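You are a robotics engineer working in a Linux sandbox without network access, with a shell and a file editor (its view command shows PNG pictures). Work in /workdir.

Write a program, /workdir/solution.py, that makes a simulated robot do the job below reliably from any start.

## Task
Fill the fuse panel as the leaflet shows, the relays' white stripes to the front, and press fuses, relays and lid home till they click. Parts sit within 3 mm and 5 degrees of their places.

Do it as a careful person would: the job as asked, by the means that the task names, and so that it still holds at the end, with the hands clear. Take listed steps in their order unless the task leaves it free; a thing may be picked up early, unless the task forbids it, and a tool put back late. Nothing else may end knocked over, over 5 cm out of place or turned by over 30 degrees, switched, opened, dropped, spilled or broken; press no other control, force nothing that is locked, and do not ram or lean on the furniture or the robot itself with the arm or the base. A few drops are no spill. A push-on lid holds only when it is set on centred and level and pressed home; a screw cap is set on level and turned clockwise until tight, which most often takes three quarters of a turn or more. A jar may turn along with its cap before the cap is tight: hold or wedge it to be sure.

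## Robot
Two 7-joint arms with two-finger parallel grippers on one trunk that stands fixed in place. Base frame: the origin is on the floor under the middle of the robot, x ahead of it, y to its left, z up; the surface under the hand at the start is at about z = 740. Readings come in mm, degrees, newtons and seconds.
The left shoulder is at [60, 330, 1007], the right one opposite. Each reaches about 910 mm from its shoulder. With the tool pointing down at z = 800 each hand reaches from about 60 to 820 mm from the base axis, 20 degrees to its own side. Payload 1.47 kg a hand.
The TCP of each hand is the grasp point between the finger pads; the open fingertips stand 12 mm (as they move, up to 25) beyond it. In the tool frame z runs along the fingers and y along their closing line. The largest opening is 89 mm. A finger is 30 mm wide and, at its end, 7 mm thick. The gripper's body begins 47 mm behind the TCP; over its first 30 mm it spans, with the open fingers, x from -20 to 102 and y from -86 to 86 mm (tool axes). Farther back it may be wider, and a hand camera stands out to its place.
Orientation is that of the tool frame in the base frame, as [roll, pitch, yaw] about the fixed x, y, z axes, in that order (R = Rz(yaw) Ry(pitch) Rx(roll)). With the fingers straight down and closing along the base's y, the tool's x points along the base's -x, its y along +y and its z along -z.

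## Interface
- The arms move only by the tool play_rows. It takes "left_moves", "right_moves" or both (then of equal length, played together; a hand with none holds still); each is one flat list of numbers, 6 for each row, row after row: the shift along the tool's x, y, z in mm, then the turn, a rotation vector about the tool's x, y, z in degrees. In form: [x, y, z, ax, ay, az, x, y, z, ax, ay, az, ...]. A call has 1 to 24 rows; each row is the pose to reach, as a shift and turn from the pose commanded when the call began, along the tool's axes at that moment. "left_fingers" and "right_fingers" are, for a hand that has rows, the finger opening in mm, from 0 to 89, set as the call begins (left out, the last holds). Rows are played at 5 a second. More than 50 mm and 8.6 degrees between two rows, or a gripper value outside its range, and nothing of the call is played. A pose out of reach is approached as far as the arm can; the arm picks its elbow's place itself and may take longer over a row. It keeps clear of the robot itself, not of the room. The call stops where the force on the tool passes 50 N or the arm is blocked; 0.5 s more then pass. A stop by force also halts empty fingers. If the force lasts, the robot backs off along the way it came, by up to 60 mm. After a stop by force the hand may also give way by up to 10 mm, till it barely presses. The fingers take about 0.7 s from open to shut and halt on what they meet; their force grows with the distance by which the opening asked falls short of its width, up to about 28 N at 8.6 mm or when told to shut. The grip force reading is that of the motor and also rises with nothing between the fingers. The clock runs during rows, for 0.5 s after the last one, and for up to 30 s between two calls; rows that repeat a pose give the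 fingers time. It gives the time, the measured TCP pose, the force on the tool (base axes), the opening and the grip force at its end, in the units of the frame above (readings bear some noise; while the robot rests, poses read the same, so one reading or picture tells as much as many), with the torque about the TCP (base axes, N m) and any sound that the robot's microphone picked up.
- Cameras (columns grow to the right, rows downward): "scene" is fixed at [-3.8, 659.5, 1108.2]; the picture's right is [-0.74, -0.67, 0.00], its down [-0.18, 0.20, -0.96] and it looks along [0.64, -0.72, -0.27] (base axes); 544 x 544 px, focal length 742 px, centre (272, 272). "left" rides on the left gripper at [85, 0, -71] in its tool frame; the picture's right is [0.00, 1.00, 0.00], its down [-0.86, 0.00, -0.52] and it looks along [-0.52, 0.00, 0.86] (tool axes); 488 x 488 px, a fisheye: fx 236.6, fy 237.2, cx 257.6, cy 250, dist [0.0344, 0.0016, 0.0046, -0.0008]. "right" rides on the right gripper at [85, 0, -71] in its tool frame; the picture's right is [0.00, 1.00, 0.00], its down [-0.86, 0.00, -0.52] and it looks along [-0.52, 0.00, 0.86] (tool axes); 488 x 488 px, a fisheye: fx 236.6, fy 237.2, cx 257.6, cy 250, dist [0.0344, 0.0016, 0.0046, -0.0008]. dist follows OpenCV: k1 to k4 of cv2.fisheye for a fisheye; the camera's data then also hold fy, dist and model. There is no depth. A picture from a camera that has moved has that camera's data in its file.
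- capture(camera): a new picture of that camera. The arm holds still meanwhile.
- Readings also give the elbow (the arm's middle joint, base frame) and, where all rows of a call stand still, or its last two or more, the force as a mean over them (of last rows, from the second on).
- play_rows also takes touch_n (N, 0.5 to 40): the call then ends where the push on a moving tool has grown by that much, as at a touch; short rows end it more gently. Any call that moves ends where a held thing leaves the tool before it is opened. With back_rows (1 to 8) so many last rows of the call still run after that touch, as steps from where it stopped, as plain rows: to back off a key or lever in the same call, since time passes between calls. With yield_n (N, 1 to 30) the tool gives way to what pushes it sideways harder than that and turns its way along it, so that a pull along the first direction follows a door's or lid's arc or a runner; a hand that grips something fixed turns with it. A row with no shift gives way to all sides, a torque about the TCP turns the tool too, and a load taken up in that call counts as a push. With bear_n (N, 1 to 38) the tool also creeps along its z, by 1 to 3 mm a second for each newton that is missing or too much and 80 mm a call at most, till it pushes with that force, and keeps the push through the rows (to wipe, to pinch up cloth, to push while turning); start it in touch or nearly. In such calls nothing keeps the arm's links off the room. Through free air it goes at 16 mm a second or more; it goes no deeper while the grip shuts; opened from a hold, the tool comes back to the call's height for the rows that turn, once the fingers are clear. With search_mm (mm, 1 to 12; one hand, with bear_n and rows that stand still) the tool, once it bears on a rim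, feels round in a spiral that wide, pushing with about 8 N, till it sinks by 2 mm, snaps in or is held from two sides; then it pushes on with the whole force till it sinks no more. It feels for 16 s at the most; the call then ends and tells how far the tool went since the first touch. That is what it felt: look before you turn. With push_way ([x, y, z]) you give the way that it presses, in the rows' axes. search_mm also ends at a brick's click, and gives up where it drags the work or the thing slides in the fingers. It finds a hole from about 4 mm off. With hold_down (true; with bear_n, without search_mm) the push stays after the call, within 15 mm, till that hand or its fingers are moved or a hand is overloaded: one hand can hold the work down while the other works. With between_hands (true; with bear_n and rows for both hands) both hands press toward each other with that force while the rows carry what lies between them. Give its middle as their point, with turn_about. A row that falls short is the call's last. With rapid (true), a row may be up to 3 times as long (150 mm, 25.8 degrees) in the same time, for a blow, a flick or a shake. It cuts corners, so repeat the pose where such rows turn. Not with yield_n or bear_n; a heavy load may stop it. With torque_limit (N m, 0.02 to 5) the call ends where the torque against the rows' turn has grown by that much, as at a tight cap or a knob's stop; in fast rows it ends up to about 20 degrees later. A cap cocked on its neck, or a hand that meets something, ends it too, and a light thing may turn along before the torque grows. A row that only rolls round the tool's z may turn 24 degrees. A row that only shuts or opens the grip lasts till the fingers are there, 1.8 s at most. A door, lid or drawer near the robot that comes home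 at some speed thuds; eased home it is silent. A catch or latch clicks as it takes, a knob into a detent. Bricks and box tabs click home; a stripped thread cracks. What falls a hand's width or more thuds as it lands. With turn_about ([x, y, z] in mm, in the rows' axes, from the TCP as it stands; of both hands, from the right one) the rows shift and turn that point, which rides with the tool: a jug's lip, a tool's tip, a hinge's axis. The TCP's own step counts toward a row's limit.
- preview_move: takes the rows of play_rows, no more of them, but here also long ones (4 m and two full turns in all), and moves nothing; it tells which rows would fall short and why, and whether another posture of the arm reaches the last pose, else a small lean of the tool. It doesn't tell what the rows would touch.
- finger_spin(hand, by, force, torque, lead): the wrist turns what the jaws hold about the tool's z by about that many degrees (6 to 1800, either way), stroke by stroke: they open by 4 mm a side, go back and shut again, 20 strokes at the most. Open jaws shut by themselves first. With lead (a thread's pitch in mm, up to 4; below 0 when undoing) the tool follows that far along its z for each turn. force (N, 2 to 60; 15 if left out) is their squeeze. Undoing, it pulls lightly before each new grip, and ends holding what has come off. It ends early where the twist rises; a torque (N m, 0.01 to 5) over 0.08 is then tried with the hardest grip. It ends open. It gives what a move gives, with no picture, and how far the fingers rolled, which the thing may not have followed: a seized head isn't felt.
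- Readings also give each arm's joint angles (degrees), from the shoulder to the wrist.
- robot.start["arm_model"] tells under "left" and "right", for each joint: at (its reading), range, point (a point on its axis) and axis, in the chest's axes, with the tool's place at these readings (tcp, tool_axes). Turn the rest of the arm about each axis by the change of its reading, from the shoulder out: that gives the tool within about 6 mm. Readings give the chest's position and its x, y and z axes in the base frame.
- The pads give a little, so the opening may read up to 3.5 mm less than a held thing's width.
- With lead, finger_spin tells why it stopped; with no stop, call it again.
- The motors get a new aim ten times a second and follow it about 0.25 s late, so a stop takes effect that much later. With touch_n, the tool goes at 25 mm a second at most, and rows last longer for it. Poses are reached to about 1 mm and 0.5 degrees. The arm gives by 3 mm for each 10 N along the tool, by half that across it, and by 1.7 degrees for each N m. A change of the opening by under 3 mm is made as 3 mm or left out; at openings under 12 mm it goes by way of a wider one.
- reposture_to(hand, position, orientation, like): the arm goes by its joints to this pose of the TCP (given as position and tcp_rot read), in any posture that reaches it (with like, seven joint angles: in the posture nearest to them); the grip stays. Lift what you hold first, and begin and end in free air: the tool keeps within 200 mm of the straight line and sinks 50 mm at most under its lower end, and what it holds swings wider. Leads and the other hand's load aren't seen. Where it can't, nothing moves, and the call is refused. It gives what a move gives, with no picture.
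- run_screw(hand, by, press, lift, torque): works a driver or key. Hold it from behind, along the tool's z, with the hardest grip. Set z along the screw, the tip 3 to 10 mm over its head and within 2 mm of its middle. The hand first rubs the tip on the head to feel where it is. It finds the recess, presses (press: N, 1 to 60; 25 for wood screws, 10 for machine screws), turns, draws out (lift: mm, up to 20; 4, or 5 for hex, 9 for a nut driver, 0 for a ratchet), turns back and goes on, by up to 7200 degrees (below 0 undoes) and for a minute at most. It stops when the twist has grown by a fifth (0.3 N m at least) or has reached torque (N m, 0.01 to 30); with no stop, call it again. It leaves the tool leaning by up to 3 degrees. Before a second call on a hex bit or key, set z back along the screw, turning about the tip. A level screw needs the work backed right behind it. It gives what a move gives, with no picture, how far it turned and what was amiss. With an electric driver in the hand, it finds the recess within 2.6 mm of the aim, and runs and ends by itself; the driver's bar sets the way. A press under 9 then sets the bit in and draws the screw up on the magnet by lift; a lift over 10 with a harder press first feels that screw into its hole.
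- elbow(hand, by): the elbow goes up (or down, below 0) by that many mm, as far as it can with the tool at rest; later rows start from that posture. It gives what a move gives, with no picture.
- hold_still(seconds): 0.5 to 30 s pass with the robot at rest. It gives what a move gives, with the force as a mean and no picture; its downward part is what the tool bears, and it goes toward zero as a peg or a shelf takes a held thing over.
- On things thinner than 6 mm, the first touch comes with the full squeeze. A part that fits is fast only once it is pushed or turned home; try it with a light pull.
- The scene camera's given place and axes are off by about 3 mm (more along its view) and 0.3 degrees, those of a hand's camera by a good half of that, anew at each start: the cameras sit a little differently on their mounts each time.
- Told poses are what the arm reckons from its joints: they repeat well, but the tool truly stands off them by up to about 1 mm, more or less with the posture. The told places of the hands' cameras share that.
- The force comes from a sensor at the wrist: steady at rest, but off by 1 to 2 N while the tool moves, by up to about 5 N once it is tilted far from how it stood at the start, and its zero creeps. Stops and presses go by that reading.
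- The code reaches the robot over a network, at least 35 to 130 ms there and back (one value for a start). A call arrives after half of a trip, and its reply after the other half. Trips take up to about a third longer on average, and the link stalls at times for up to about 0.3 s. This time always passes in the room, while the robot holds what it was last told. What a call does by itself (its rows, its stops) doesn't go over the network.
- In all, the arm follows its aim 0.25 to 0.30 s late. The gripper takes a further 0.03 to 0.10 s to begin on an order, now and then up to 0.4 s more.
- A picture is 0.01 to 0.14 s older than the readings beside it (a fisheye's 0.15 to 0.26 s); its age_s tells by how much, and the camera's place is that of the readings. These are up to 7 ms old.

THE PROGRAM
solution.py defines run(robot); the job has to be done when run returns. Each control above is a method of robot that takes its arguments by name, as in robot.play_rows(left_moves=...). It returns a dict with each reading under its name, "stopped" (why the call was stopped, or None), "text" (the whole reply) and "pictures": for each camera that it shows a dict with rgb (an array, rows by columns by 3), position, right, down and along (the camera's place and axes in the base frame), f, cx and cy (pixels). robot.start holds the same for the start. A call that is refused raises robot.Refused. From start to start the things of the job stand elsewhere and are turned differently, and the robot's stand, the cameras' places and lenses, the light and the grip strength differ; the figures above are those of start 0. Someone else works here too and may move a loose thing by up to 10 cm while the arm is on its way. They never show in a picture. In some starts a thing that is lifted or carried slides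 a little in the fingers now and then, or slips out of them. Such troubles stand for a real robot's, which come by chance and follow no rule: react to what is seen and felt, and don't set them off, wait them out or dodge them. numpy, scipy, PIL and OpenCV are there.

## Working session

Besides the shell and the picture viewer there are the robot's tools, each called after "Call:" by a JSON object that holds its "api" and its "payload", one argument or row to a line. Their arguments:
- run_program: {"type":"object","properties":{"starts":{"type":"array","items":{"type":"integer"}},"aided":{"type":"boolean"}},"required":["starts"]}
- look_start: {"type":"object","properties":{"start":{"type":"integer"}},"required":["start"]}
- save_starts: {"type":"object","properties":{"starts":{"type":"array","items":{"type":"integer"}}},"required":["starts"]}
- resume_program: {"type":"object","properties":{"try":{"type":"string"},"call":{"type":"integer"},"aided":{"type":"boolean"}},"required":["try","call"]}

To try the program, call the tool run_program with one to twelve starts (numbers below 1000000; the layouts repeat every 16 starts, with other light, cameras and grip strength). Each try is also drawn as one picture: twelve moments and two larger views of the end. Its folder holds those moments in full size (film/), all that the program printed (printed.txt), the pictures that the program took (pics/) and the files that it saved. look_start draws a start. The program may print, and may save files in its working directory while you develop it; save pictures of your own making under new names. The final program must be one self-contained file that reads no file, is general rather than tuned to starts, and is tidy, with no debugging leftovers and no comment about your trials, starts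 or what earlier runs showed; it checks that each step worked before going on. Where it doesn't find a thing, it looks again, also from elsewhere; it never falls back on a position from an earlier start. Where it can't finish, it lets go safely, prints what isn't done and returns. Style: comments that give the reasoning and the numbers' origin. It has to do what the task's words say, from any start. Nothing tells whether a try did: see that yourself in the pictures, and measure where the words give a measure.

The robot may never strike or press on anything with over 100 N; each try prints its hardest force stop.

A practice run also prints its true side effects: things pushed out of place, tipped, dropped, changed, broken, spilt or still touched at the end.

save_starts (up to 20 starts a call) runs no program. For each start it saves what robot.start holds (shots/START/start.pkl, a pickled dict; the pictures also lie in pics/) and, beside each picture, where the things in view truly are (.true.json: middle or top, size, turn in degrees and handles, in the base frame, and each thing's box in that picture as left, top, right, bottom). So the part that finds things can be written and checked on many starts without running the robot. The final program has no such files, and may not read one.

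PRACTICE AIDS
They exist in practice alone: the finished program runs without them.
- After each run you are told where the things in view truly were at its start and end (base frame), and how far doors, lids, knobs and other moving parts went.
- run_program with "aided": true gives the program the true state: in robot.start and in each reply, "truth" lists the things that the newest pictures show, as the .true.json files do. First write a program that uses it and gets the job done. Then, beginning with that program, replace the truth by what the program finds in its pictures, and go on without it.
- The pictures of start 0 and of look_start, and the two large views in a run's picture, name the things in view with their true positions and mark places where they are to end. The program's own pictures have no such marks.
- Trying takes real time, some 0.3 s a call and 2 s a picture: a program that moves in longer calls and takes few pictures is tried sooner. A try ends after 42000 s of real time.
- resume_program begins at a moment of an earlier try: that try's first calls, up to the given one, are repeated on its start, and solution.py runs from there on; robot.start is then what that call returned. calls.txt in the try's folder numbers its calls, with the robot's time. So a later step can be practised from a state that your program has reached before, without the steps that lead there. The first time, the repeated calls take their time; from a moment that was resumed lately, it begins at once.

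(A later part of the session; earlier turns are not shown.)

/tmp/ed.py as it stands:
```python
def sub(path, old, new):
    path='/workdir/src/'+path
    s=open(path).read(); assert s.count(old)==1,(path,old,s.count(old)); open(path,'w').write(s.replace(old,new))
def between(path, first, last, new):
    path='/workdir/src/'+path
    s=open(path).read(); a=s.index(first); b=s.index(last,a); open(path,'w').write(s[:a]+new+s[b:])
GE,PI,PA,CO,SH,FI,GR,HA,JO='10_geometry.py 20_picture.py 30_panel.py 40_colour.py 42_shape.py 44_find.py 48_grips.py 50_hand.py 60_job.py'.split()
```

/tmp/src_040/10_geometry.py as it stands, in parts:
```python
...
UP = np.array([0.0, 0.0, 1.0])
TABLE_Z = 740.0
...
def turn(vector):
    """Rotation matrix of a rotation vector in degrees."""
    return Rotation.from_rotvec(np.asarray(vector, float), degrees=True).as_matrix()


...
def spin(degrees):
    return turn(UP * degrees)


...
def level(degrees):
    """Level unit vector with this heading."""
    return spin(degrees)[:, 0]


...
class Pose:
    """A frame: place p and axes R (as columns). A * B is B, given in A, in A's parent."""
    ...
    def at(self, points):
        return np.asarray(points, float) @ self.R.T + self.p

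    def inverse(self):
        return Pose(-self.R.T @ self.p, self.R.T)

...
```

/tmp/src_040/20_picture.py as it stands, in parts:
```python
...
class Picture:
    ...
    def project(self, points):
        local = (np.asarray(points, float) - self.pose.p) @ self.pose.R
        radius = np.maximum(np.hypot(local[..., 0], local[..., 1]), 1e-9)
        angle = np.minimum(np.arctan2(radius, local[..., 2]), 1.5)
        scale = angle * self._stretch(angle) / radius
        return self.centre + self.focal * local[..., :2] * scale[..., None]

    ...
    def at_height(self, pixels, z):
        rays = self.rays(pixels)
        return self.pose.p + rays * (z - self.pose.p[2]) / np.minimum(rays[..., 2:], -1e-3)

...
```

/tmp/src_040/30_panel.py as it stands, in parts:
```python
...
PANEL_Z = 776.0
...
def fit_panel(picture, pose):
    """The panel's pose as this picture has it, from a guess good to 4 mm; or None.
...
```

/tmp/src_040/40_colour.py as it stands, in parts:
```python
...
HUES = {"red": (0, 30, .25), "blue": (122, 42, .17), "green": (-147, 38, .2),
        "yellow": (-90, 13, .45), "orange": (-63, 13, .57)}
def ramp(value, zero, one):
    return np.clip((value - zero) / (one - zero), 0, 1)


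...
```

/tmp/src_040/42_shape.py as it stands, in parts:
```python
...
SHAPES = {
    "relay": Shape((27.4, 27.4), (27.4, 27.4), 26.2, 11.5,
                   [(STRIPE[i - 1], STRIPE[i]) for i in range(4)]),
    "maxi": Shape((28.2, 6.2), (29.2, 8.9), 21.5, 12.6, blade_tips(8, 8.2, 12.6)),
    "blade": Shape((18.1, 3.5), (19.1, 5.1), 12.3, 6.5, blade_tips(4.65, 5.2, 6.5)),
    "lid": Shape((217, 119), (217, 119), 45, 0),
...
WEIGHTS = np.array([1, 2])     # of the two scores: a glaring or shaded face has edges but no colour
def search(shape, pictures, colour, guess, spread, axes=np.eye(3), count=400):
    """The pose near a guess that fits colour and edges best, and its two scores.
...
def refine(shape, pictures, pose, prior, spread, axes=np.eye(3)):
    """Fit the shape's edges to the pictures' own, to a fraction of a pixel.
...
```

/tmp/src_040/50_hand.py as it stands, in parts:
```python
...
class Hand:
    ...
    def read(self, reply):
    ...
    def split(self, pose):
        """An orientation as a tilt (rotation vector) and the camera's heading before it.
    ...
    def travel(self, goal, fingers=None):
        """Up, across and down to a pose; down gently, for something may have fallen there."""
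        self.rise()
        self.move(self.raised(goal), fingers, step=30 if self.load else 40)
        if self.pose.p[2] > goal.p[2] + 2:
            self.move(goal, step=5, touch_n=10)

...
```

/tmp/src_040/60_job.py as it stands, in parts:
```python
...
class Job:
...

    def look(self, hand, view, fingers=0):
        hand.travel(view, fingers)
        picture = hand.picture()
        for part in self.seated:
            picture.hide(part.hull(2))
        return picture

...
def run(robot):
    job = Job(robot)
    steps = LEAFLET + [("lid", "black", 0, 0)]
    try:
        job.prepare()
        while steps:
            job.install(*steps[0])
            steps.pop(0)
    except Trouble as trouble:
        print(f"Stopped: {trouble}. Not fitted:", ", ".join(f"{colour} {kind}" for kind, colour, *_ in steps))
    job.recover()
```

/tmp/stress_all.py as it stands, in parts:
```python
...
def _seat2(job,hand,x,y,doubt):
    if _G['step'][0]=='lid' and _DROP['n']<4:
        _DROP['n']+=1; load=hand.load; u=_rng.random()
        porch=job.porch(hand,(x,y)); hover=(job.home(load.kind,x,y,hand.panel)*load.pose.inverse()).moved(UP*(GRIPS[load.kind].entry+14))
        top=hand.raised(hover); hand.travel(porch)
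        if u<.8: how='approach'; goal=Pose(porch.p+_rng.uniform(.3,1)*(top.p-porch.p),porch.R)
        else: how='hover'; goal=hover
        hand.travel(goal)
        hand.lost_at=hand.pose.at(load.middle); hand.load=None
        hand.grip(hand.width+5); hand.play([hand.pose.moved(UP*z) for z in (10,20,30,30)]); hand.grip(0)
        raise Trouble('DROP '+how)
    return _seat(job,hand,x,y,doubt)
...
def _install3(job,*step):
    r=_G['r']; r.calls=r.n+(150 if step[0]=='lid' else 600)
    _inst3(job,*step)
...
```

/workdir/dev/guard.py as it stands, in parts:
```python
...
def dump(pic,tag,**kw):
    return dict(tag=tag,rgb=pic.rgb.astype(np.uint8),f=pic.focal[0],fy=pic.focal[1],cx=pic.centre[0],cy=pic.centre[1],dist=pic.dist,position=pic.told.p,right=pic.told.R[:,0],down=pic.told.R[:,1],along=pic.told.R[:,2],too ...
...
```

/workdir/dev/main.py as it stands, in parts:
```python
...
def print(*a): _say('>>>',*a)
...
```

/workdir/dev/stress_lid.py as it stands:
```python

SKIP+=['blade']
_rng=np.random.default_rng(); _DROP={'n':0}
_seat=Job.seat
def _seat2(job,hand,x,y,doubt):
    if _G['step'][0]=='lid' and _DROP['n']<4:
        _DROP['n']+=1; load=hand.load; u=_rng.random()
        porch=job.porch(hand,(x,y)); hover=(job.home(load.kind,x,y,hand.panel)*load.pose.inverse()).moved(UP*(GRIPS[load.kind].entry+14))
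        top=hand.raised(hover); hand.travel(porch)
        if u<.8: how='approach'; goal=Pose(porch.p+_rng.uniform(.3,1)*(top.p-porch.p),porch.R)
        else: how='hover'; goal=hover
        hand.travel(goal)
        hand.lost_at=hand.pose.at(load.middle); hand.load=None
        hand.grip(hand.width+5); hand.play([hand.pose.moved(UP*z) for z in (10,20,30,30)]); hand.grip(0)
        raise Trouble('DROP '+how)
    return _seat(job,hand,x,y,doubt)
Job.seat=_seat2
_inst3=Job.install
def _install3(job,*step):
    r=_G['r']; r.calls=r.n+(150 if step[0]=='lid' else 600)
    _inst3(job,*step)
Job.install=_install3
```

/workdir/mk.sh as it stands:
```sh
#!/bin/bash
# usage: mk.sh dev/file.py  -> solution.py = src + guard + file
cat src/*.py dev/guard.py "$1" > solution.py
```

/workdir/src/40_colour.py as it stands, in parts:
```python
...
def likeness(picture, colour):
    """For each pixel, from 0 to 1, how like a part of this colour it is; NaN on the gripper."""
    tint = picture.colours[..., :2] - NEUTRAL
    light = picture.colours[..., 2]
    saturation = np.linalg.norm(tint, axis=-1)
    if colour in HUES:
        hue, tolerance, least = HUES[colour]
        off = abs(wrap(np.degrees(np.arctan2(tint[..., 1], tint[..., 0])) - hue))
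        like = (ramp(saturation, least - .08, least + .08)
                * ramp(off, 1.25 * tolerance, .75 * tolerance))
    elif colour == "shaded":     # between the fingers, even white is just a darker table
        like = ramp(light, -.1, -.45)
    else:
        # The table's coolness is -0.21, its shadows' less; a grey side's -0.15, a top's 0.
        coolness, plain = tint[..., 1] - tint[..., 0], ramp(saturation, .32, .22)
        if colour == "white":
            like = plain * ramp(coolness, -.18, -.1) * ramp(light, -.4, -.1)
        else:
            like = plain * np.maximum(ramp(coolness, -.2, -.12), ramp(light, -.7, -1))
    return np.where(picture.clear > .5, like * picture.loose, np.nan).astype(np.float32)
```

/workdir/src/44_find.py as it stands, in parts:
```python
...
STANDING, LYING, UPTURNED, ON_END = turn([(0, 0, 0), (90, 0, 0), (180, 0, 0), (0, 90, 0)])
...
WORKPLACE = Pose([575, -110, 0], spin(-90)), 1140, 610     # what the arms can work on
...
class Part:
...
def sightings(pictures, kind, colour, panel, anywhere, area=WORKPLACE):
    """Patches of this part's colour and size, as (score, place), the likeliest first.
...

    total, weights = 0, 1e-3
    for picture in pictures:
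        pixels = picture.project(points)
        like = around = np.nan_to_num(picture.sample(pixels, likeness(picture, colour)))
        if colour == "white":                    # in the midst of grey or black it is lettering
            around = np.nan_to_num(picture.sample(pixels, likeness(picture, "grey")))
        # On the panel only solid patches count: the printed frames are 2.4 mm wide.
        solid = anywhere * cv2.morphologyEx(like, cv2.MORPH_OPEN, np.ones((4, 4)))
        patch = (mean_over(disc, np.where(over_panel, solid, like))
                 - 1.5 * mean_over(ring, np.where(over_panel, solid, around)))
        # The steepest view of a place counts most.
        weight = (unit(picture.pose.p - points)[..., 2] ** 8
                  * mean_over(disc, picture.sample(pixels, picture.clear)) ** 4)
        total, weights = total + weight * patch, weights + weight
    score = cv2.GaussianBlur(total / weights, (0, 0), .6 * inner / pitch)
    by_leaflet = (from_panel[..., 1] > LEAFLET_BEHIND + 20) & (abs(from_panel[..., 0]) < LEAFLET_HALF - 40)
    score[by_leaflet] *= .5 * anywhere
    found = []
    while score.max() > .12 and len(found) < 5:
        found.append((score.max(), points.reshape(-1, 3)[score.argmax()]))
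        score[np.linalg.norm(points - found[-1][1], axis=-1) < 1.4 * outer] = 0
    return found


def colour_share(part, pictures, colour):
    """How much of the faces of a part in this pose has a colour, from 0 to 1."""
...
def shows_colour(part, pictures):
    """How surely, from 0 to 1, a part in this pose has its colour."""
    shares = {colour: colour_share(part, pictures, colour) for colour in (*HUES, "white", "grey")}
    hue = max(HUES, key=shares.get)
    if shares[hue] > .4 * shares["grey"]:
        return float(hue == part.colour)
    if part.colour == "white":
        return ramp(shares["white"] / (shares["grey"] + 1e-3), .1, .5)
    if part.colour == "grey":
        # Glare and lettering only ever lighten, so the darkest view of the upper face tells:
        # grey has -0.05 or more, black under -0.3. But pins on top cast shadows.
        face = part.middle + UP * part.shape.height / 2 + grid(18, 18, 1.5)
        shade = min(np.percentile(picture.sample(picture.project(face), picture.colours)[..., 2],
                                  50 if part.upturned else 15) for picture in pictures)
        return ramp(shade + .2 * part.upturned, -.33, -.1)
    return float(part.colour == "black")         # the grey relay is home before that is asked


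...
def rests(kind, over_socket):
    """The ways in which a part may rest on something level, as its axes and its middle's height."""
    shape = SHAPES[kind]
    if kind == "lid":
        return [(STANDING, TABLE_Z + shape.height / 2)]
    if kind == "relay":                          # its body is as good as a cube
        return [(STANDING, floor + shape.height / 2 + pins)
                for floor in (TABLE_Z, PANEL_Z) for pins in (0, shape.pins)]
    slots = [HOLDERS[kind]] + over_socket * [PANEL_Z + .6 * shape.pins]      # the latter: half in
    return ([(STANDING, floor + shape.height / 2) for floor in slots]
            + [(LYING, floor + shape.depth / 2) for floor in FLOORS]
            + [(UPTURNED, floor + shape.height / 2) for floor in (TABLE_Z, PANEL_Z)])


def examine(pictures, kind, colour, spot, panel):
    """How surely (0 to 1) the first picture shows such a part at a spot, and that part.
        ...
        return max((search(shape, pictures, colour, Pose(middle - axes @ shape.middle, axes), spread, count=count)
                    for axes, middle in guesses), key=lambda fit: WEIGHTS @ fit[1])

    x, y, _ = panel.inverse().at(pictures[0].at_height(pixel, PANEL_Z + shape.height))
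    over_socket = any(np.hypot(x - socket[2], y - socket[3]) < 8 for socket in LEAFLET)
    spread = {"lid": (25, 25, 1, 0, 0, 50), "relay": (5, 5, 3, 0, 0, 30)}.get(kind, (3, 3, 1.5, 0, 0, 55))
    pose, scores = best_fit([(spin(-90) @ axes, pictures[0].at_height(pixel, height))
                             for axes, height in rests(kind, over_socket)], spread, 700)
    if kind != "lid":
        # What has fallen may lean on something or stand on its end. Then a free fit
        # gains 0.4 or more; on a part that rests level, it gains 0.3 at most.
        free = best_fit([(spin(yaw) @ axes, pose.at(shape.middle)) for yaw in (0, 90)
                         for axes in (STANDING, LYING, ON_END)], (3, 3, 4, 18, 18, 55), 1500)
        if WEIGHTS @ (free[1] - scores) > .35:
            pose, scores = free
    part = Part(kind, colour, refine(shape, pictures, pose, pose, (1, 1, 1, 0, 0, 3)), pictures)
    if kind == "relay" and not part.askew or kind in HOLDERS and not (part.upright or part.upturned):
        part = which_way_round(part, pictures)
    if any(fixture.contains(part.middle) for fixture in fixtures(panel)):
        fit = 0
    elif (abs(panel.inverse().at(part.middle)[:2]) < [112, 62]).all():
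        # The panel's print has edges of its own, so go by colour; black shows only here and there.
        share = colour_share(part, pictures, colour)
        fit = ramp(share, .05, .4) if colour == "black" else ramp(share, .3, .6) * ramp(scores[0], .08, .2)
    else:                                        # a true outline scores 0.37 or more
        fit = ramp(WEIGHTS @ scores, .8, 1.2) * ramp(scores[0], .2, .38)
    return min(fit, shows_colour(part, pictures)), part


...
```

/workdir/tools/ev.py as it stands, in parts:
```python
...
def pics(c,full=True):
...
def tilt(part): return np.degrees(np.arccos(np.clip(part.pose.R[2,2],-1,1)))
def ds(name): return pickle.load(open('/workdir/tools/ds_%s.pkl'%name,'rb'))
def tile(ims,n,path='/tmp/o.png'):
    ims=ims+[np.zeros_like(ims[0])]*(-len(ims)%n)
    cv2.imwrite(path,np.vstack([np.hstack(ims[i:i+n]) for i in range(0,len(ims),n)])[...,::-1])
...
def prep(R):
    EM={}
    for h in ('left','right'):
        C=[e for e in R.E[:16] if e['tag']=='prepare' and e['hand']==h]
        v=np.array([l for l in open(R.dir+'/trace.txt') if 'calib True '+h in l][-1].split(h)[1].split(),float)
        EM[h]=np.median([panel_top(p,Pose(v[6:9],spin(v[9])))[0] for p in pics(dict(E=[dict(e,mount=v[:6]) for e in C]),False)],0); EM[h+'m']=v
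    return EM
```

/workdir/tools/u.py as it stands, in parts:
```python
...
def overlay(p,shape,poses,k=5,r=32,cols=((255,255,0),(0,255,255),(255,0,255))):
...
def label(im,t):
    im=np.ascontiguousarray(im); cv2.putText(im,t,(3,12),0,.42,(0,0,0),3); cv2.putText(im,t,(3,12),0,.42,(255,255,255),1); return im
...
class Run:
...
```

```bash
cd /workdir && cat > /tmp/e2.py <<'E'
exec(open('/tmp/ed.py').read())
between(CO,'''    else:
        # The table's coolness''','''    return np.where(picture.clear''','''    else:
        # The table's coolness is -0.21, its shadows' less; a grey side's -0.15, a top's 0.
        coolness, plain = tint[..., 1] - tint[..., 0], ramp(saturation, .32, .22)
        cool, dark = ramp(coolness, -.2, -.12), ramp(light, -.7, -1)
        if colour == "white":
            like = plain * ramp(coolness, -.18, -.1) * ramp(light, -.4, -.1)
        elif colour == "dark":   # the lid, which looks no different where it covers the panel
            like = np.maximum(plain * cool, dark)
        else:
            like = plain * np.maximum(cool, dark)
    if colour != "dark":
        like = like * picture.loose
''')
sub(CO,"np.where(picture.clear > .5, like * picture.loose, np.nan)","np.where(picture.clear > .5, like, np.nan)")
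sub(JO,'("lid", "black", 0, 0)','("lid", "dark", 0, 0)')
sub(FI,'''    return float(part.colour == "black")         # the grey''','''    return float(part.colour not in HUES)        # the grey''')
sub(FI,"cv2.MORPH_OPEN, np.ones((4, 4)))","cv2.MORPH_OPEN, np.ones((1, 1) if kind == \"lid\" else (4, 4)))")
sub(FI,'''    score[by_leaflet] *= .5 * anywhere
''','''    score[by_leaflet] *= .5 * anywhere
    score[(2 * abs(WORKPLACE[0].inverse().at(points)[..., :2]) > WORKPLACE[1:]).any(-1)] = 0
''')
sub(FI,'''        return [(STANDING, TABLE_Z + shape.height / 2)]
''','''        return [(STANDING, floor + shape.height / 2) for floor in (TABLE_Z, PANEL_Z - 11)]
''')
sub(JO,'''        hand.travel(view, fingers)
        picture = hand.picture()
''','''        with suppress(Trouble):                  # a picture from a little elsewhere does as well
            hand.travel(view, 0)
        picture = hand.picture()
''')
sub(JO,"def look(self, hand, view, fingers=0):","def look(self, hand, view):")
E
python3 /tmp/e2.py; grep -n "look(" src/60_job.py | head -20; for s in 320 323 327 330 331; do grep -A14 "===== lid" runs/040_start$s/trace.txt | cut -c1-170; done
```

```text
30:    def look(self, hand, view):
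49:            self.overview += [self.look(hand, view) for view in views if view]
65:        done = hand.calibrate([self.look(hand, view) for view in views if view], far)
100:        wide = self.look(hand, hand.view(place, height))
110:                first = wide if np.linalg.norm((spot - place)[:2]) < 50 else self.look(hand, above)
111:                pictures = [first] + [self.look(hand, view) for view in (beside, lengthwise) if view]
252:        return [self.look(self.only(hand), view) for view in views if view]
[894 1138s] ===== lid black 0 0
[906 1154s] examine [149, 150, 151] 700 -330 (1.5) sure 0.40 at 713.9 -312.8 772.1 yaw -92 tilt 0 | err -0.1 0.2 0.1 yaw -92.0 tilt 0
[912 1164s] survey 1
[981 1239s] examine [171, 172, 173] 700 -330 (1.6) sure 0.45 at 713.9 -312.9 772.0 yaw -92 tilt 0 | err -0.1 0.1 0.0 yaw -92.0 tilt 0
[994 1252s] examine [175, 176, 177] 250 -740 (0.2) sure 0.00 at 263.3 -718.6 772.0 yaw -81 tilt 0 | err -450.7 -405.6 0.0 yaw -92.0 tilt 0
[995 1256s]    ! right right hand out of reach, approached as far as the arm can: row 9 (row 9: the arm would meet the robot's body; short by 20.0 mm and 2.0 degrees) at 
[996 1257s]    ! right right hand out of reach, approached as far as the arm can: row 1 (row 1: the arm would meet the robot's body; short by 20.0 mm and 3.0 degrees) at 
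[997 1257s]    ! right right hand out of reach, approached as far as the arm can: row 1 (row 1: the arm would meet the robot's body; short by 20.0 mm and 3.0 degrees) at 
[998 1258s]    ! right right hand out of reach, approached as far as the arm can: row 1 (row 1: the arm would meet the robot's body; short by 20.0 mm and 3.0 degrees) at 
[999 1259s]    ! right right hand out of reach, approached as far as the arm can: row 1 (row 1: the arm would meet the robot's body; short by 20.0 mm and 3.0 degrees) at 
[999 1259s] >>> black lid: the right hand does not get to [  22. -449.  933.]
[1010 1272s] examine [178, 179, 180] 710 -330 (1.5) sure 0.30 at 714.0 -312.7 772.3 yaw -92 tilt 0 | err -0.0 0.3 0.3 yaw -92.0 tilt 0
[1022 1284s] examine [182, 183, 184] 250 -740 (0.3) sure 0.00 at 241.2 -719.9 771.6 yaw -1 tilt 0 | err -472.8 -406.9 -0.4 yaw -92.0 tilt 0
[1023 1287s]    ! right right hand out of reach, approached as far as the arm can: row 9 (row 9: the arm would meet the robot's body; short by 17.0 mm and 2.0 degrees) at
[1024 1288s]    ! right right hand out of reach, approached as far as the arm can: row 1 (row 1: the arm would meet the robot's body; short by 18.0 mm and 2.0 degrees) at
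[367 465s] ===== lid black 0 0
[379 482s] examine [45, 46, 47] 700 -280 (1.7) sure 1.00 at 707.8 -271.2 772.0 yaw -85 tilt 0 | err -0.2 0.8 0.0 yaw -85.0 tilt 0
[386 493s] picked #48 right lean 10 head 5 (1.5) w 70.0 at 708.2 -271.5 772.1 yaw -85 tilt 0 | err 0.2 0.5 -27.9 yaw -85.0 tilt 0 q -17 39 28 92 -24 45 14
[392 504s] >>> black lid: DROP approach
[392 504s]   lost at 586 -30 849 right 
[403 520s] examine [49, 50, 51] 561 -35 (0.6) sure 0.00 at 578.4 -33.2 773.8 yaw -89 tilt 0 | err 0.4 0.8 -16.2 yaw -90.0 tilt 19
[412 529s] examine [52, 53, 54] 311 65 (0.3) sure 0.00 at 297.0 74.5 772.4 yaw -100 tilt 0 | err -281.0 108.5 -17.6 yaw -90.0 tilt 19
[412 529s] survey 1
[483 612s] examine [73, 74, 75] 561 -35 (0.6) sure 0.00 at 578.3 -33.9 773.7 yaw -90 tilt 0 | err 0.3 0.1 -16.3 yaw -90.0 tilt 19
[492 622s] examine [76, 77, 78] 311 65 (0.3) sure 0.00 at 300.2 58.1 772.3 yaw -64 tilt 0 | err -277.8 92.1 -17.7 yaw -90.0 tilt 19
[501 631s] examine [79, 80, 81] 560 -40 (0.6) sure 0.00 at 576.5 -38.4 769.9 yaw -90 tilt 0 | err -1.5 -4.4 -20.1 yaw -90.0 tilt 19
[510 640s] examine [82, 83, 84] 290 10 (0.3) sure 0.00 at 293.3 -5.2 771.9 yaw -89 tilt 0 | err -284.7 28.8 -18.1 yaw -90.0 tilt 19
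[518 651s] n.py", line 1123, in look
    picture = hand.picture()
  File "solution.py", line 1712, in g
[447 580s] ===== lid black 0 0
[459 596s] examine [64, 65, 66] 640 -350 (1.5) sure 1.00 at 651.6 -334.0 771.8 yaw -98 tilt 0 | err -0.4 0.0 -0.2 yaw -98.0 tilt 0
[466 606s] picked #67 right lean 10 head -8 (1.2) w 70.0 at 651.4 -333.6 772.3 yaw -98 tilt 0 | err 0.4 0.4 -27.7 yaw -98.0 tilt 0 q -8 26 9 109 -9 36 14
[473 620s] >>> black lid: DROP hover
[473 620s]   lost at 639 -29 813 right 
[488 639s] examine [69, 70, 71] 784 -114 (0.7) sure 0.00 at 755.4 -111.1 771.9 yaw -97 tilt 0 | err 115.4 -81.1 -25.1 yaw -90.0 tilt 0
[488 639s] survey 1
[558 717s] examine [91, 92, 93] 784 -114 (0.7) sure 0.00 at 755.8 -105.7 772.1 yaw -97 tilt 0 | err 115.8 -75.7 -24.9 yaw -90.0 tilt 0
[570 729s] examine [95, 96, 97] 610 110 (0.3) sure 0.00 at 627.6 92.2 771.2 yaw -72 tilt 0 | err -12.4 122.2 -25.8 yaw -90.0 tilt 0
[585 749s] examine [99, 100, 101] 550 -10 (0.2) sure 0.00 at 555.0 -1.1 771.2 yaw -63 tilt 0 | err -85.0 28.9 -25.8 yaw -90.0 tilt 0
[585 749s] survey 2
[598 764s] )
    ~~~~~~~~~^^^^^^^^^^^^^^^^^^^^^^^^^^^^^^^^^^^^^^^^^^^^^^^
  File "solution.py", line 1712, in g
    o=f(*a,**k)
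[433 561s] ===== lid black 0 0
[444 576s] examine [60, 61, 62] 710 -290 (1.7) sure 1.00 at 716.3 -284.2 772.0 yaw -77 tilt 0 | err 0.3 0.8 0.0 yaw -77.0 tilt 0
[456 593s] picked #64 right lean 10 head 13 (1.4 1.5) w 70.0 at 713.4 -285.1 772.3 yaw -77 tilt 0 | err -2.6 -1.1 -27.7 yaw -77.0 tilt 0 q -4 37 9 90 -5 44 -6
[464 608s] >>> black lid: DROP hover
[464 608s]   lost at 689 -29 813 right 
[470 619s] survey 1
[549 715s] examine [87, 88, 89] 170 -60 (0.3) sure 0.00 at 194.8 -67.7 772.2 yaw -90 tilt 0 | err -495.2 -37.7 -24.8 yaw -90.0 tilt 0
[564 734s] examine [91, 92, 93] 200 -110 (0.3) sure 0.00 at 197.8 -139.1 772.1 yaw -89 tilt 0 | err -492.2 -109.1 -24.9 yaw -90.0 tilt 0
[565 736s]    ! right right hand out of reach, approached as far as the arm can: row 7 (row 7: the arm would meet the robot's body; short by 10.0 mm and 3.0 degrees) at 1
[566 737s]    ! right right hand out of reach, approached as far as the arm can: row 1 (row 1: the arm would meet the robot's body; short by 20.0 mm and 6.0 degrees) at 1
[567 738s]    ! right right hand out of reach, approached as far as the arm can: row 1 (row 1: the arm would meet the robot's body; short by 20.0 mm and 6.0 degrees) at 1
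[568 739s]    ! right right hand out of reach, approached as far as the arm can: row 1 (row 1: the arm would meet the robot's body; short by 20.0 mm and 6.0 degrees) at 1
[569 740s]    ! right right hand out of reach, approached as far as the arm can: row 1 (row 1: the arm would meet the robot's body; short by 20.0 mm and 6.0 degrees) at 1
[569 740s] >>> black lid: the right hand does not get to [ 150. -364.  933.]
[570 740s]    ! right right hand out of reach, approached as far as the arm can: row 1 (row 1: the arm would meet the robot's body; short by 32.0 mm and 4.0 degrees) at 1
[333 429s] ===== lid black 0 0
[345 445s] examine [45, 46, 47] 680 -370 (1.5) sure 1.00 at 692.1 -354.1 772.0 yaw -82 tilt 0 | err 0.1 -0.1 -0.0 yaw -82.0 tilt 0
[352 456s] picked #48 right lean 10 head 8 (1.1) w 70.1 at 691.8 -354.4 771.7 yaw -82 tilt 0 | err -0.2 0.6 -28.3 yaw -82.0 tilt 0 q -29 36 31 97 -24 43 4
[358 469s] >>> black lid: DROP approach
[358 469s]   lost at 596 -63 848 right 
[371 486s] examine [49, 50, 51] 551 -68 (0.6) sure 0.00 at 566.4 -76.1 771.8 yaw -90 tilt 0 | err 2.4 7.9 -27.2 yaw -90.0 tilt 29
[371 486s] survey 1
[443 574s] examine [70, 71, 72] 551 -68 (0.6) sure 0.00 at 566.8 -61.7 772.8 yaw -90 tilt 0 | err 2.8 22.3 -26.2 yaw -90.0 tilt 29
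[452 583s] examine [73, 74, 75] 781 -108 (0.8) sure 0.00 at 758.0 -117.7 770.0 yaw -91 tilt 0 | err 194.0 -33.7 -29.0 yaw -90.0 tilt 29
[461 592s] examine [76, 77, 78] 540 -50 (0.7) sure 0.00 at 566.3 -84.2 771.7 yaw -90 tilt 0 | err 2.3 -0.2 -27.3 yaw -90.0 tilt 29
[470 602s] examine [79, 80, 81] 260 10 (0.4) sure 0.00 at 251.7 3.1 772.8 yaw -91 tilt 0 | err -312.3 87.1 -26.2 yaw -90.0 tilt 29
[482 617s] examine [83, 84, 85] 520 -20 (0.6) sure 0.00 at 565.3 -78.4 770.0 yaw -90 tilt 0 | err 1.3 5.6 -29.0 yaw -90.0 tilt 29
[484 622s] )
    ~~~~~~~~~^^^^^^^^^^^^^^^^^^^^^^^^^^^^^^^^^^^^^^^^^^^^^^^
  File "solution.py", line 1712, in g
```

```bash
cd /workdir && cat > /tmp/mklid.py <<'E'
__name__='x'; exec(open('/workdir/tools/ev.py').read())
import re
D=[]
for name in ['040_start320','040_start323','040_start327','040_start330','040_start331']+['036_start%d'%s for s in (100,101,102,103,105,106)]+['038_start200','038_start202']:
    R=Run(name); EM=prep(R); L=open(R.dir+'/trace.txt').read().split('===== lid')[1].split('\n')
    for l in L:
        m=re.search(r'examine \[([\d, ]+)\] (-?\d+) (-?\d+)',l)
        if not m: continue
        ks=[int(k) for k in m.group(1).split(',')]; E=[dict(R.E[k],step=('lid','dark',0,0)) for k in ks]
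        t=[t for e in E for t in e['truth'] if 'lid' in t['name']]
        spot=np.array([float(m.group(2)),float(m.group(3)),785.])
        if not t or spot[0]<270: continue
        t=t[0]; D.append(dict(run=name,E=E,empty=EM[E[0]['hand']],kind='lid',colour='dark',spot=spot,t=t,seated=13 if name[:3]!='040' else 5,ks=ks))
        print(len(D)-1,name,ks,spot,t['centre'],t['tilt'])
    if name[-3:] in ('327','330'):
        k=68 if name[-3:]=='327' else 65; ks=[k]+([70,71] if k==68 else [])
        E=[dict(R.E[k],step=('lid','dark',0,0)) for k in ks]; t=[t for e in E for t in e['truth'] if 'lid' in t['name']][0]
        D.append(dict(run=name,E=E,empty=EM[E[0]['hand']],kind='lid',colour='dark',spot=None,t=t,seated=5,ks=ks)); print(len(D)-1,name,ks,E[0]['tag'],t['centre'])
pickle.dump(D,open('/workdir/tools/ds_lid.pkl','wb'))
E
python3 /tmp/mklid.py
```

```text
0 040_start320 [149, 150, 151] [ 700. -330.  785.] [714.0, -313.0, 772.0] 0
1 040_start320 [171, 172, 173] [ 700. -330.  785.] [714.0, -313.0, 772.0] 0
2 040_start320 [178, 179, 180] [ 710. -330.  785.] [714.0, -313.0, 772.0] 0
3 040_start320 [185, 186, 187] [ 700. -330.  785.] [714.0, -313.0, 772.0] 0
4 040_start323 [45, 46, 47] [ 700. -280.  785.] [708.0, -272.0, 772.0] 0
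5 040_start323 [49, 50, 51] [561. -35. 785.] [578.0, -34.0, 790.0] 19
6 040_start323 [52, 53, 54] [311.  65. 785.] [578.0, -34.0, 790.0] 19
7 040_start323 [73, 74, 75] [561. -35. 785.] [578.0, -34.0, 790.0] 19
8 040_start323 [76, 77, 78] [311.  65. 785.] [578.0, -34.0, 790.0] 19
9 040_start323 [79, 80, 81] [560. -40. 785.] [578.0, -34.0, 790.0] 19
10 040_start323 [82, 83, 84] [290.  10. 785.] [578.0, -34.0, 790.0] 19
11 040_start327 [64, 65, 66] [ 640. -350.  785.] [652.0, -334.0, 772.0] 0
12 040_start327 [69, 70, 71] [ 784. -114.  785.] [640.0, -30.0, 797.0] 0
13 040_start327 [91, 92, 93] [ 784. -114.  785.] [640.0, -30.0, 797.0] 0
14 040_start327 [95, 96, 97] [610. 110. 785.] [640.0, -30.0, 797.0] 0
15 040_start327 [99, 100, 101] [550. -10. 785.] [640.0, -30.0, 797.0] 0
16 040_start327 [68, 70, 71] inspect [640.0, -30.0, 797.0]
17 040_start330 [60, 61, 62] [ 710. -290.  785.] [716.0, -285.0, 772.0] 0
18 040_start330 [65] inspect [690.0, -30.0, 797.0]
19 040_start331 [45, 46, 47] [ 680. -370.  785.] [692.0, -354.0, 772.0] 0
20 040_start331 [49, 50, 51] [551. -68. 785.] [564.0, -84.0, 799.0] 29
21 040_start331 [70, 71, 72] [551. -68. 785.] [564.0, -84.0, 799.0] 29
22 040_start331 [73, 74, 75] [ 781. -108.  785.] [564.0, -84.0, 799.0] 29
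23 040_start331 [76, 77, 78] [540. -50. 785.] [564.0, -84.0, 799.0] 29
24 040_start331 [83, 84, 85] [520. -20. 785.] [564.0, -84.0, 799.0] 29
25 036_start100 [110, 111, 112] [ 710. -310.  785.] [719.0, -295.0, 772.0] 0
26 036_start101 [113, 114, 115] [ 780. -300.  785.] [784.0, -288.0, 772.0] 0
27 036_start102 [95, 96, 97] [ 700. -370.  785.] [714.0, -343.0, 772.0] 0
28 036_start103 [100, 101, 102] [ 640. -360.  785.] [652.0, -334.0, 772.0] 0
29 036_start105 [138, 139, 140] [ 750. -460.  785.] [768.0, -441.0, 772.0] 0
30 036_start106 [121, 122, 123] [ 800. -260.  785.] [806.0, -260.0, 772.0] 0
31 038_start200 [410, 411, 412] [ 690. -430.  785.] [699.0, -419.0, 772.0] 0
32 038_start202 [658, 659, 660] [ 710. -290.  785.] [717.0, -286.0, 772.0] 0
```

```bash
cd /workdir && cat > /tmp/tl.py <<'E'
__name__='x'; exec(open('/workdir/tools/ev.py').read())
D=ds('lid'); shape=SHAPES['lid']; ims=[]
for i in [int(a) for a in sys.argv[1].split(',')]:
    c=D[i]; P=pics(c); pn=Pose(*P[0].e['panel']); t=c['t']; t0=time.time()
    if c['spot'] is None:
        S=sightings(P[:1],'lid','dark',pn,True,(Pose(t['centre'],spin(-90)),560,560)); print([(round(float(a),2),(b-t['centre'])[:2].round()) for a,b in S]); c['spot']=S[0][1]
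    pixel=P[0].project(c['spot'])
    def best_fit(guesses, spread, count):
        return max((search(shape, P, 'dark', Pose(middle - axes @ shape.middle, axes), spread, count=count) for axes, middle in guesses), key=lambda fit: WEIGHTS @ fit[1])
    pose,sc=best_fit([(spin(-90) @ axes, P[0].at_height(pixel, h)) for axes, h in rests('lid', False)], (25,25,1,0,0,50), 700)
    free,s2=best_fit([(turn(20*level(a)) @ pose.R, P[0].at_height(P[0].project(pose.at(shape.middle)),785)) for a in (0,90,180,270)], (8,8,8,9,9,8), 1500)
    def rep(p,s):
        p=refine(shape,P,p,p,(1,1,1,0,0,3)); part=Part('lid','dark',p); return 'sc %s=%.2f err %s tilt %.0f share %.2f'%(s.round(2),WEIGHTS@s,(p.at(UP*32)-t['centre']).round(1),tilt(part),colour_share(part,P,'dark'))
    print(i,t['tilt'],'| level',rep(pose,sc),'| free',rep(free,s2),'panel',[fit_panel(p,pn) is not None for p in P],'%.1fs'%(time.time()-t0))
    ims.append(label(overlay(P[0],shape,[pose,free],k=1.3 and 1,r=170),str(i)))
tile(ims,5)
E
python3 /tmp/tl.py 0,2,4,5,7,9,16,18,20,21,23,25,26,29,30
```

```text
0 0 | level sc [0.26 0.65]=1.56 err [-0.1  0.2  0.1] tilt 0 share 0.98 | free sc [0.28 0.6 ]=1.48 err [0.1 0.2 0.5] tilt 2 share 0.98 panel [False, False, False] 1.7s
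2 0 | level sc [0.23 0.65]=1.52 err [-0.   0.3  0.3] tilt 0 share 0.99 | free sc [0.28 0.63]=1.55 err [0.1 0.2 0.5] tilt 1 share 0.99 panel [False, False, False] 1.6s
4 0 | level sc [0.37 0.66]=1.68 err [-0.2  0.8  0. ] tilt 0 share 0.99 | free sc [0.34 0.65]=1.65 err [-0.3  1.1  0.1] tilt 1 share 0.99 panel [True, False, True] 1.7s
5 19 | level sc [0.11 0.3 ]=0.71 err [8.5 6.  6.2] tilt 0 share 1.00 | free sc [0.34 0.45]=1.24 err [-0.4  0.3 -0.3] tilt 19 share 1.00 panel [True, True, False] 1.7s
7 19 | level sc [0.15 0.26]=0.66 err [8.8 5.8 7.4] tilt 0 share 1.00 | free sc [0.37 0.43]=1.22 err [-0.5  0.  -0.2] tilt 20 share 1.00 panel [True, True, False] 1.9s
9 19 | level sc [0.13 0.24]=0.61 err [ -1.2  -0.9 -19.5] tilt 0 share 0.99 | free sc [0.35 0.44]=1.22 err [-0.3  0.5  0. ] tilt 19 share 0.94 panel [True, True, False] 2.3s
[(0.5, array([-25.,  45.])), (0.32, array([155., -95.]))]
16 0 | level sc [0.28 0.47]=1.23 err [-0.1  1.2  0.2] tilt 0 share 1.00 | free sc [0.28 0.46]=1.21 err [-0.1  1.2  0.1] tilt 0 share 1.00 panel [False, False, False] 1.7s
[(0.54, array([-25.,  25.]))]
18 0 | level sc [0.44 0.63]=1.70 err [-0.4  0.8  1.1] tilt 0 share 1.00 | free sc [0.46 0.61]=1.67 err [-0.4  1.4  1.2] tilt 1 share 1.00 panel [False] 0.5s
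20 29 | level sc [0.18 0.23]=0.63 err [  2.6  16.  -26.7] tilt 0 share 1.00 | free sc [0.26 0.68]=1.62 err [-0.2 -0.2  0.2] tilt 29 share 0.99 panel [False, False, False] 1.5s
21 29 | level sc [0.17 0.24]=0.64 err [  2.5  23.5 -27. ] tilt 0 share 1.00 | free sc [0.24 0.63]=1.49 err [-0.3  1.3 -0.1] tilt 29 share 1.00 panel [False, False, False] 1.5s
23 29 | level sc [0.22 0.2 ]=0.62 err [  2.1  10.6 -27.8] tilt 0 share 1.00 | free sc [0.3  0.54]=1.39 err [-0.   0.7  0.2] tilt 29 share 0.99 panel [False, False, False] 1.6s
25 0 | level sc [0.47 0.56]=1.58 err [-1.3 -0.1 -0.6] tilt 0 share 0.99 | free sc [0.44 0.5 ]=1.44 err [-1.1  0.6  1.1] tilt 4 share 0.98 panel [False, False, False] 1.7s
26 0 | level sc [0.44 0.59]=1.61 err [ 0.6  0.2 -0.5] tilt 0 share 0.99 | free sc [0.44 0.55]=1.55 err [ 1.1 -0.2  0.5] tilt 3 share 0.98 panel [False, False, False] 1.5s
29 0 | level sc [0.46 0.61]=1.68 err [-0.7  0.6  0.1] tilt 0 share 0.98 | free sc [0.49 0.57]=1.62 err [-0.6  0.3  0.6] tilt 2 share 0.98 panel [False, False, False] 1.5s
30 0 | level sc [0.47 0.46]=1.39 err [-0.2  1.3 -0.3] tilt 0 share 0.99 | free sc [0.46 0.47]=1.41 err [-0.2  1.6 -0.3] tilt 1 share 0.99 panel [False, False, False] 1.5s
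```

View /tmp/o.png

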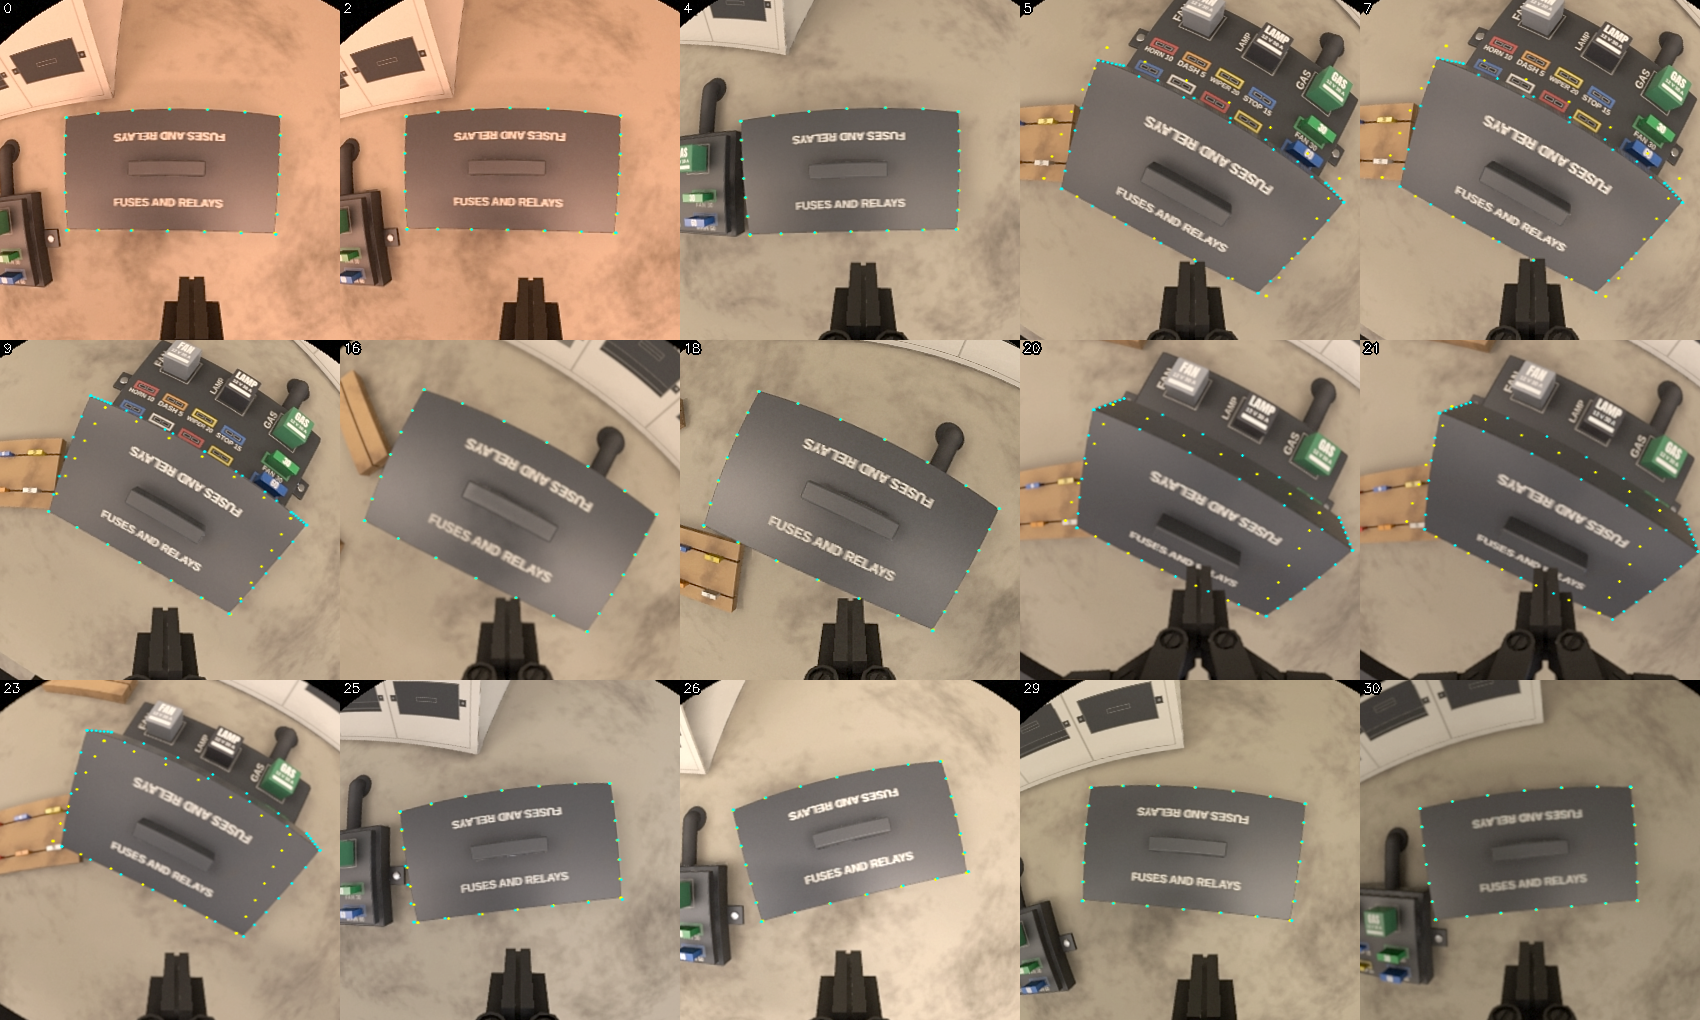

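```bash
cd /workdir && cat > /tmp/e3.py <<'E'
exec(open('/tmp/ed.py').read())
between(FI,'''    if kind != "lid":
        # What has fallen''','''    part = Part(kind, colour, refine(''','''    # What has fallen may lean on something or stand on its end. Then a free fit
    # gains 0.4 or more; on a part that rests level, it gains 0.3 at most.
    middle = pose.at(shape.middle)
    if kind == "lid":
        middle = pictures[0].at_height(pictures[0].project(middle), PANEL_Z + 9)
        attitudes, spread = [turn(20 * level(way)) @ pose.R for way in (0, 90, 180, 270)], (8, 8, 8, 9, 9, 8)
    else:
        attitudes = [spin(yaw) @ axes for yaw in (0, 90) for axes in (STANDING, LYING, ON_END)]
        spread = (3, 3, 4, 18, 18, 55)
    free = best_fit([(axes, middle) for axes in attitudes], spread, 1500)
    if WEIGHTS @ (free[1] - scores) > .35:
        pose, scores = free
''')
sub(FI,'''        fit = 0
    elif (abs(panel''','''        fit = 0
    elif kind == "lid":                          # it scores 1.2 or more, other dark things 0.8
        fit = ramp(WEIGHTS @ scores, .8, 1.2)
    elif (abs(panel''')
E
python3 /tmp/e3.py; cat > /tmp/tl2.py <<'E'
__name__='x'; exec(open('/workdir/tools/ev.py').read())
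D=ds('lid'); shape=SHAPES['lid']
for i,c in enumerate(D):
    P=pics(c); pn=Pose(*P[0].e['panel']); t=c['t']
    if c['spot'] is None: c['spot']=sightings(P[:1],'lid','dark',pn,True,(Pose(t['centre'],spin(-90)),560,560))[0][1]
    sure,part=examine(P,'lid','dark',c['spot'],pn)
    s=' | bare panel: %.2f'%examine(P,'lid','dark',pn.p,pn)[0] if t['centre'][2]<775 else ''
    print(i,'off %d'%np.linalg.norm((c['spot']-t['centre'])[:2]),'sure %.2f'%sure,(part.pose.at(UP*32)-t['centre']).round(1),'tilt %.0f'%tilt(part),t['tilt'],s)
E
python3 /tmp/tl2.py
```

```text
0 off 22 sure 1.00 [-0.1  0.2  0.1] tilt 0 0  | bare panel: 0.00
1 off 22 sure 1.00 [-0.1  0.1  0. ] tilt 0 0  | bare panel: 0.00
2 off 17 sure 1.00 [-0.   0.3  0.3] tilt 0 0  | bare panel: 0.00
3 off 22 sure 1.00 [-0.   0.2  0.1] tilt 0 0  | bare panel: 0.00
4 off 11 sure 1.00 [-0.2  0.8  0. ] tilt 0 0  | bare panel: 0.00
5 off 17 sure 1.00 [-0.4  0.3 -0.3] tilt 19 19 
6 off 284 sure 0.00 [-297.3  101.2    7.9] tilt 0 19 
7 off 17 sure 1.00 [-0.5  0.  -0.2] tilt 20 19 
8 off 284 sure 0.00 [-263.8   89.8    6.7] tilt 0 19 
9 off 18 sure 1.00 [-0.3  0.5  0. ] tilt 19 19 
10 off 291 sure 0.00 [-305.7   80.1    5.6] tilt 0 19 
11 off 20 sure 1.00 [-0.4  0.  -0.2] tilt 0 0  | bare panel: 0.00
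12 off 166 sure 0.00 [116.1 -75.7 -26. ] tilt 0 0 
13 off 166 sure 0.00 [115.8 -75.6 -25.4] tilt 0 0 
14 off 143 sure 0.00 [  0.3 127.5   0.2] tilt 0 0 
15 off 92 sure 0.49 [-0.8 -0.4  1.6] tilt 3 0 
16 off 51 sure 1.00 [-0.1  1.2  0.2] tilt 0 0 
17 off 7 sure 1.00 [ 0.3  0.8 -0. ] tilt 0 0  | bare panel: 0.00
18 off 35 sure 1.00 [-0.4  0.8  1.1] tilt 0 0 
19 off 20 sure 1.00 [ 0.1 -0.1 -0. ] tilt 0 0  | bare panel: 0.00
20 off 20 sure 1.00 [-0.2 -0.2  0.2] tilt 29 29 
21 off 20 sure 1.00 [-0.3  1.3 -0.1] tilt 29 29 
22 off 218 sure 0.00 [193.9  -2.  -29.3] tilt 0 29 
23 off 41 sure 1.00 [-0.   0.7  0.2] tilt 29 29 
24 off 77 sure 0.93 [-0.3 -0.4  0.8] tilt 30 29 
25 off 17 sure 1.00 [-1.3 -0.1 -0.6] tilt 0 0  | bare panel: 0.00
26 off 12 sure 1.00 [ 0.6  0.2 -0.5] tilt 0 0  | bare panel: 0.00
27 off 30 sure 1.00 [ 0.2 -1.2 -0.2] tilt 0 0  | bare panel: 0.00
28 off 28 sure 1.00 [-1.   0.3  0. ] tilt 0 0  | bare panel: 0.00
29 off 26 sure 1.00 [-0.7  0.6  0.1] tilt 0 0  | bare panel: 0.00
30 off 6 sure 1.00 [-0.2  1.3 -0.3] tilt 0 0  | bare panel: 0.00
31 off 14 sure 1.00 [ 0.2  1.1 -0. ] tilt 0 0  | bare panel: 0.00
32 off 8 sure 1.00 [-0.3  0.1 -0.4] tilt 0 0  | bare panel: 0.00
```

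```bash
cd /workdir && sed -i "s/_DROP\['n'\]<4/_DROP['n']<3/; s/(150 if step\[0\]=='lid'/(260 if step[0]=='lid'/" dev/stress_lid.py && cat dev/main.py dev/stress_lid.py > /tmp/stress_all.py && ./mk.sh /tmp/stress_all.py && python3 -c "import ast;ast.parse(open('solution.py').read())"
```

```text
(no output)
```

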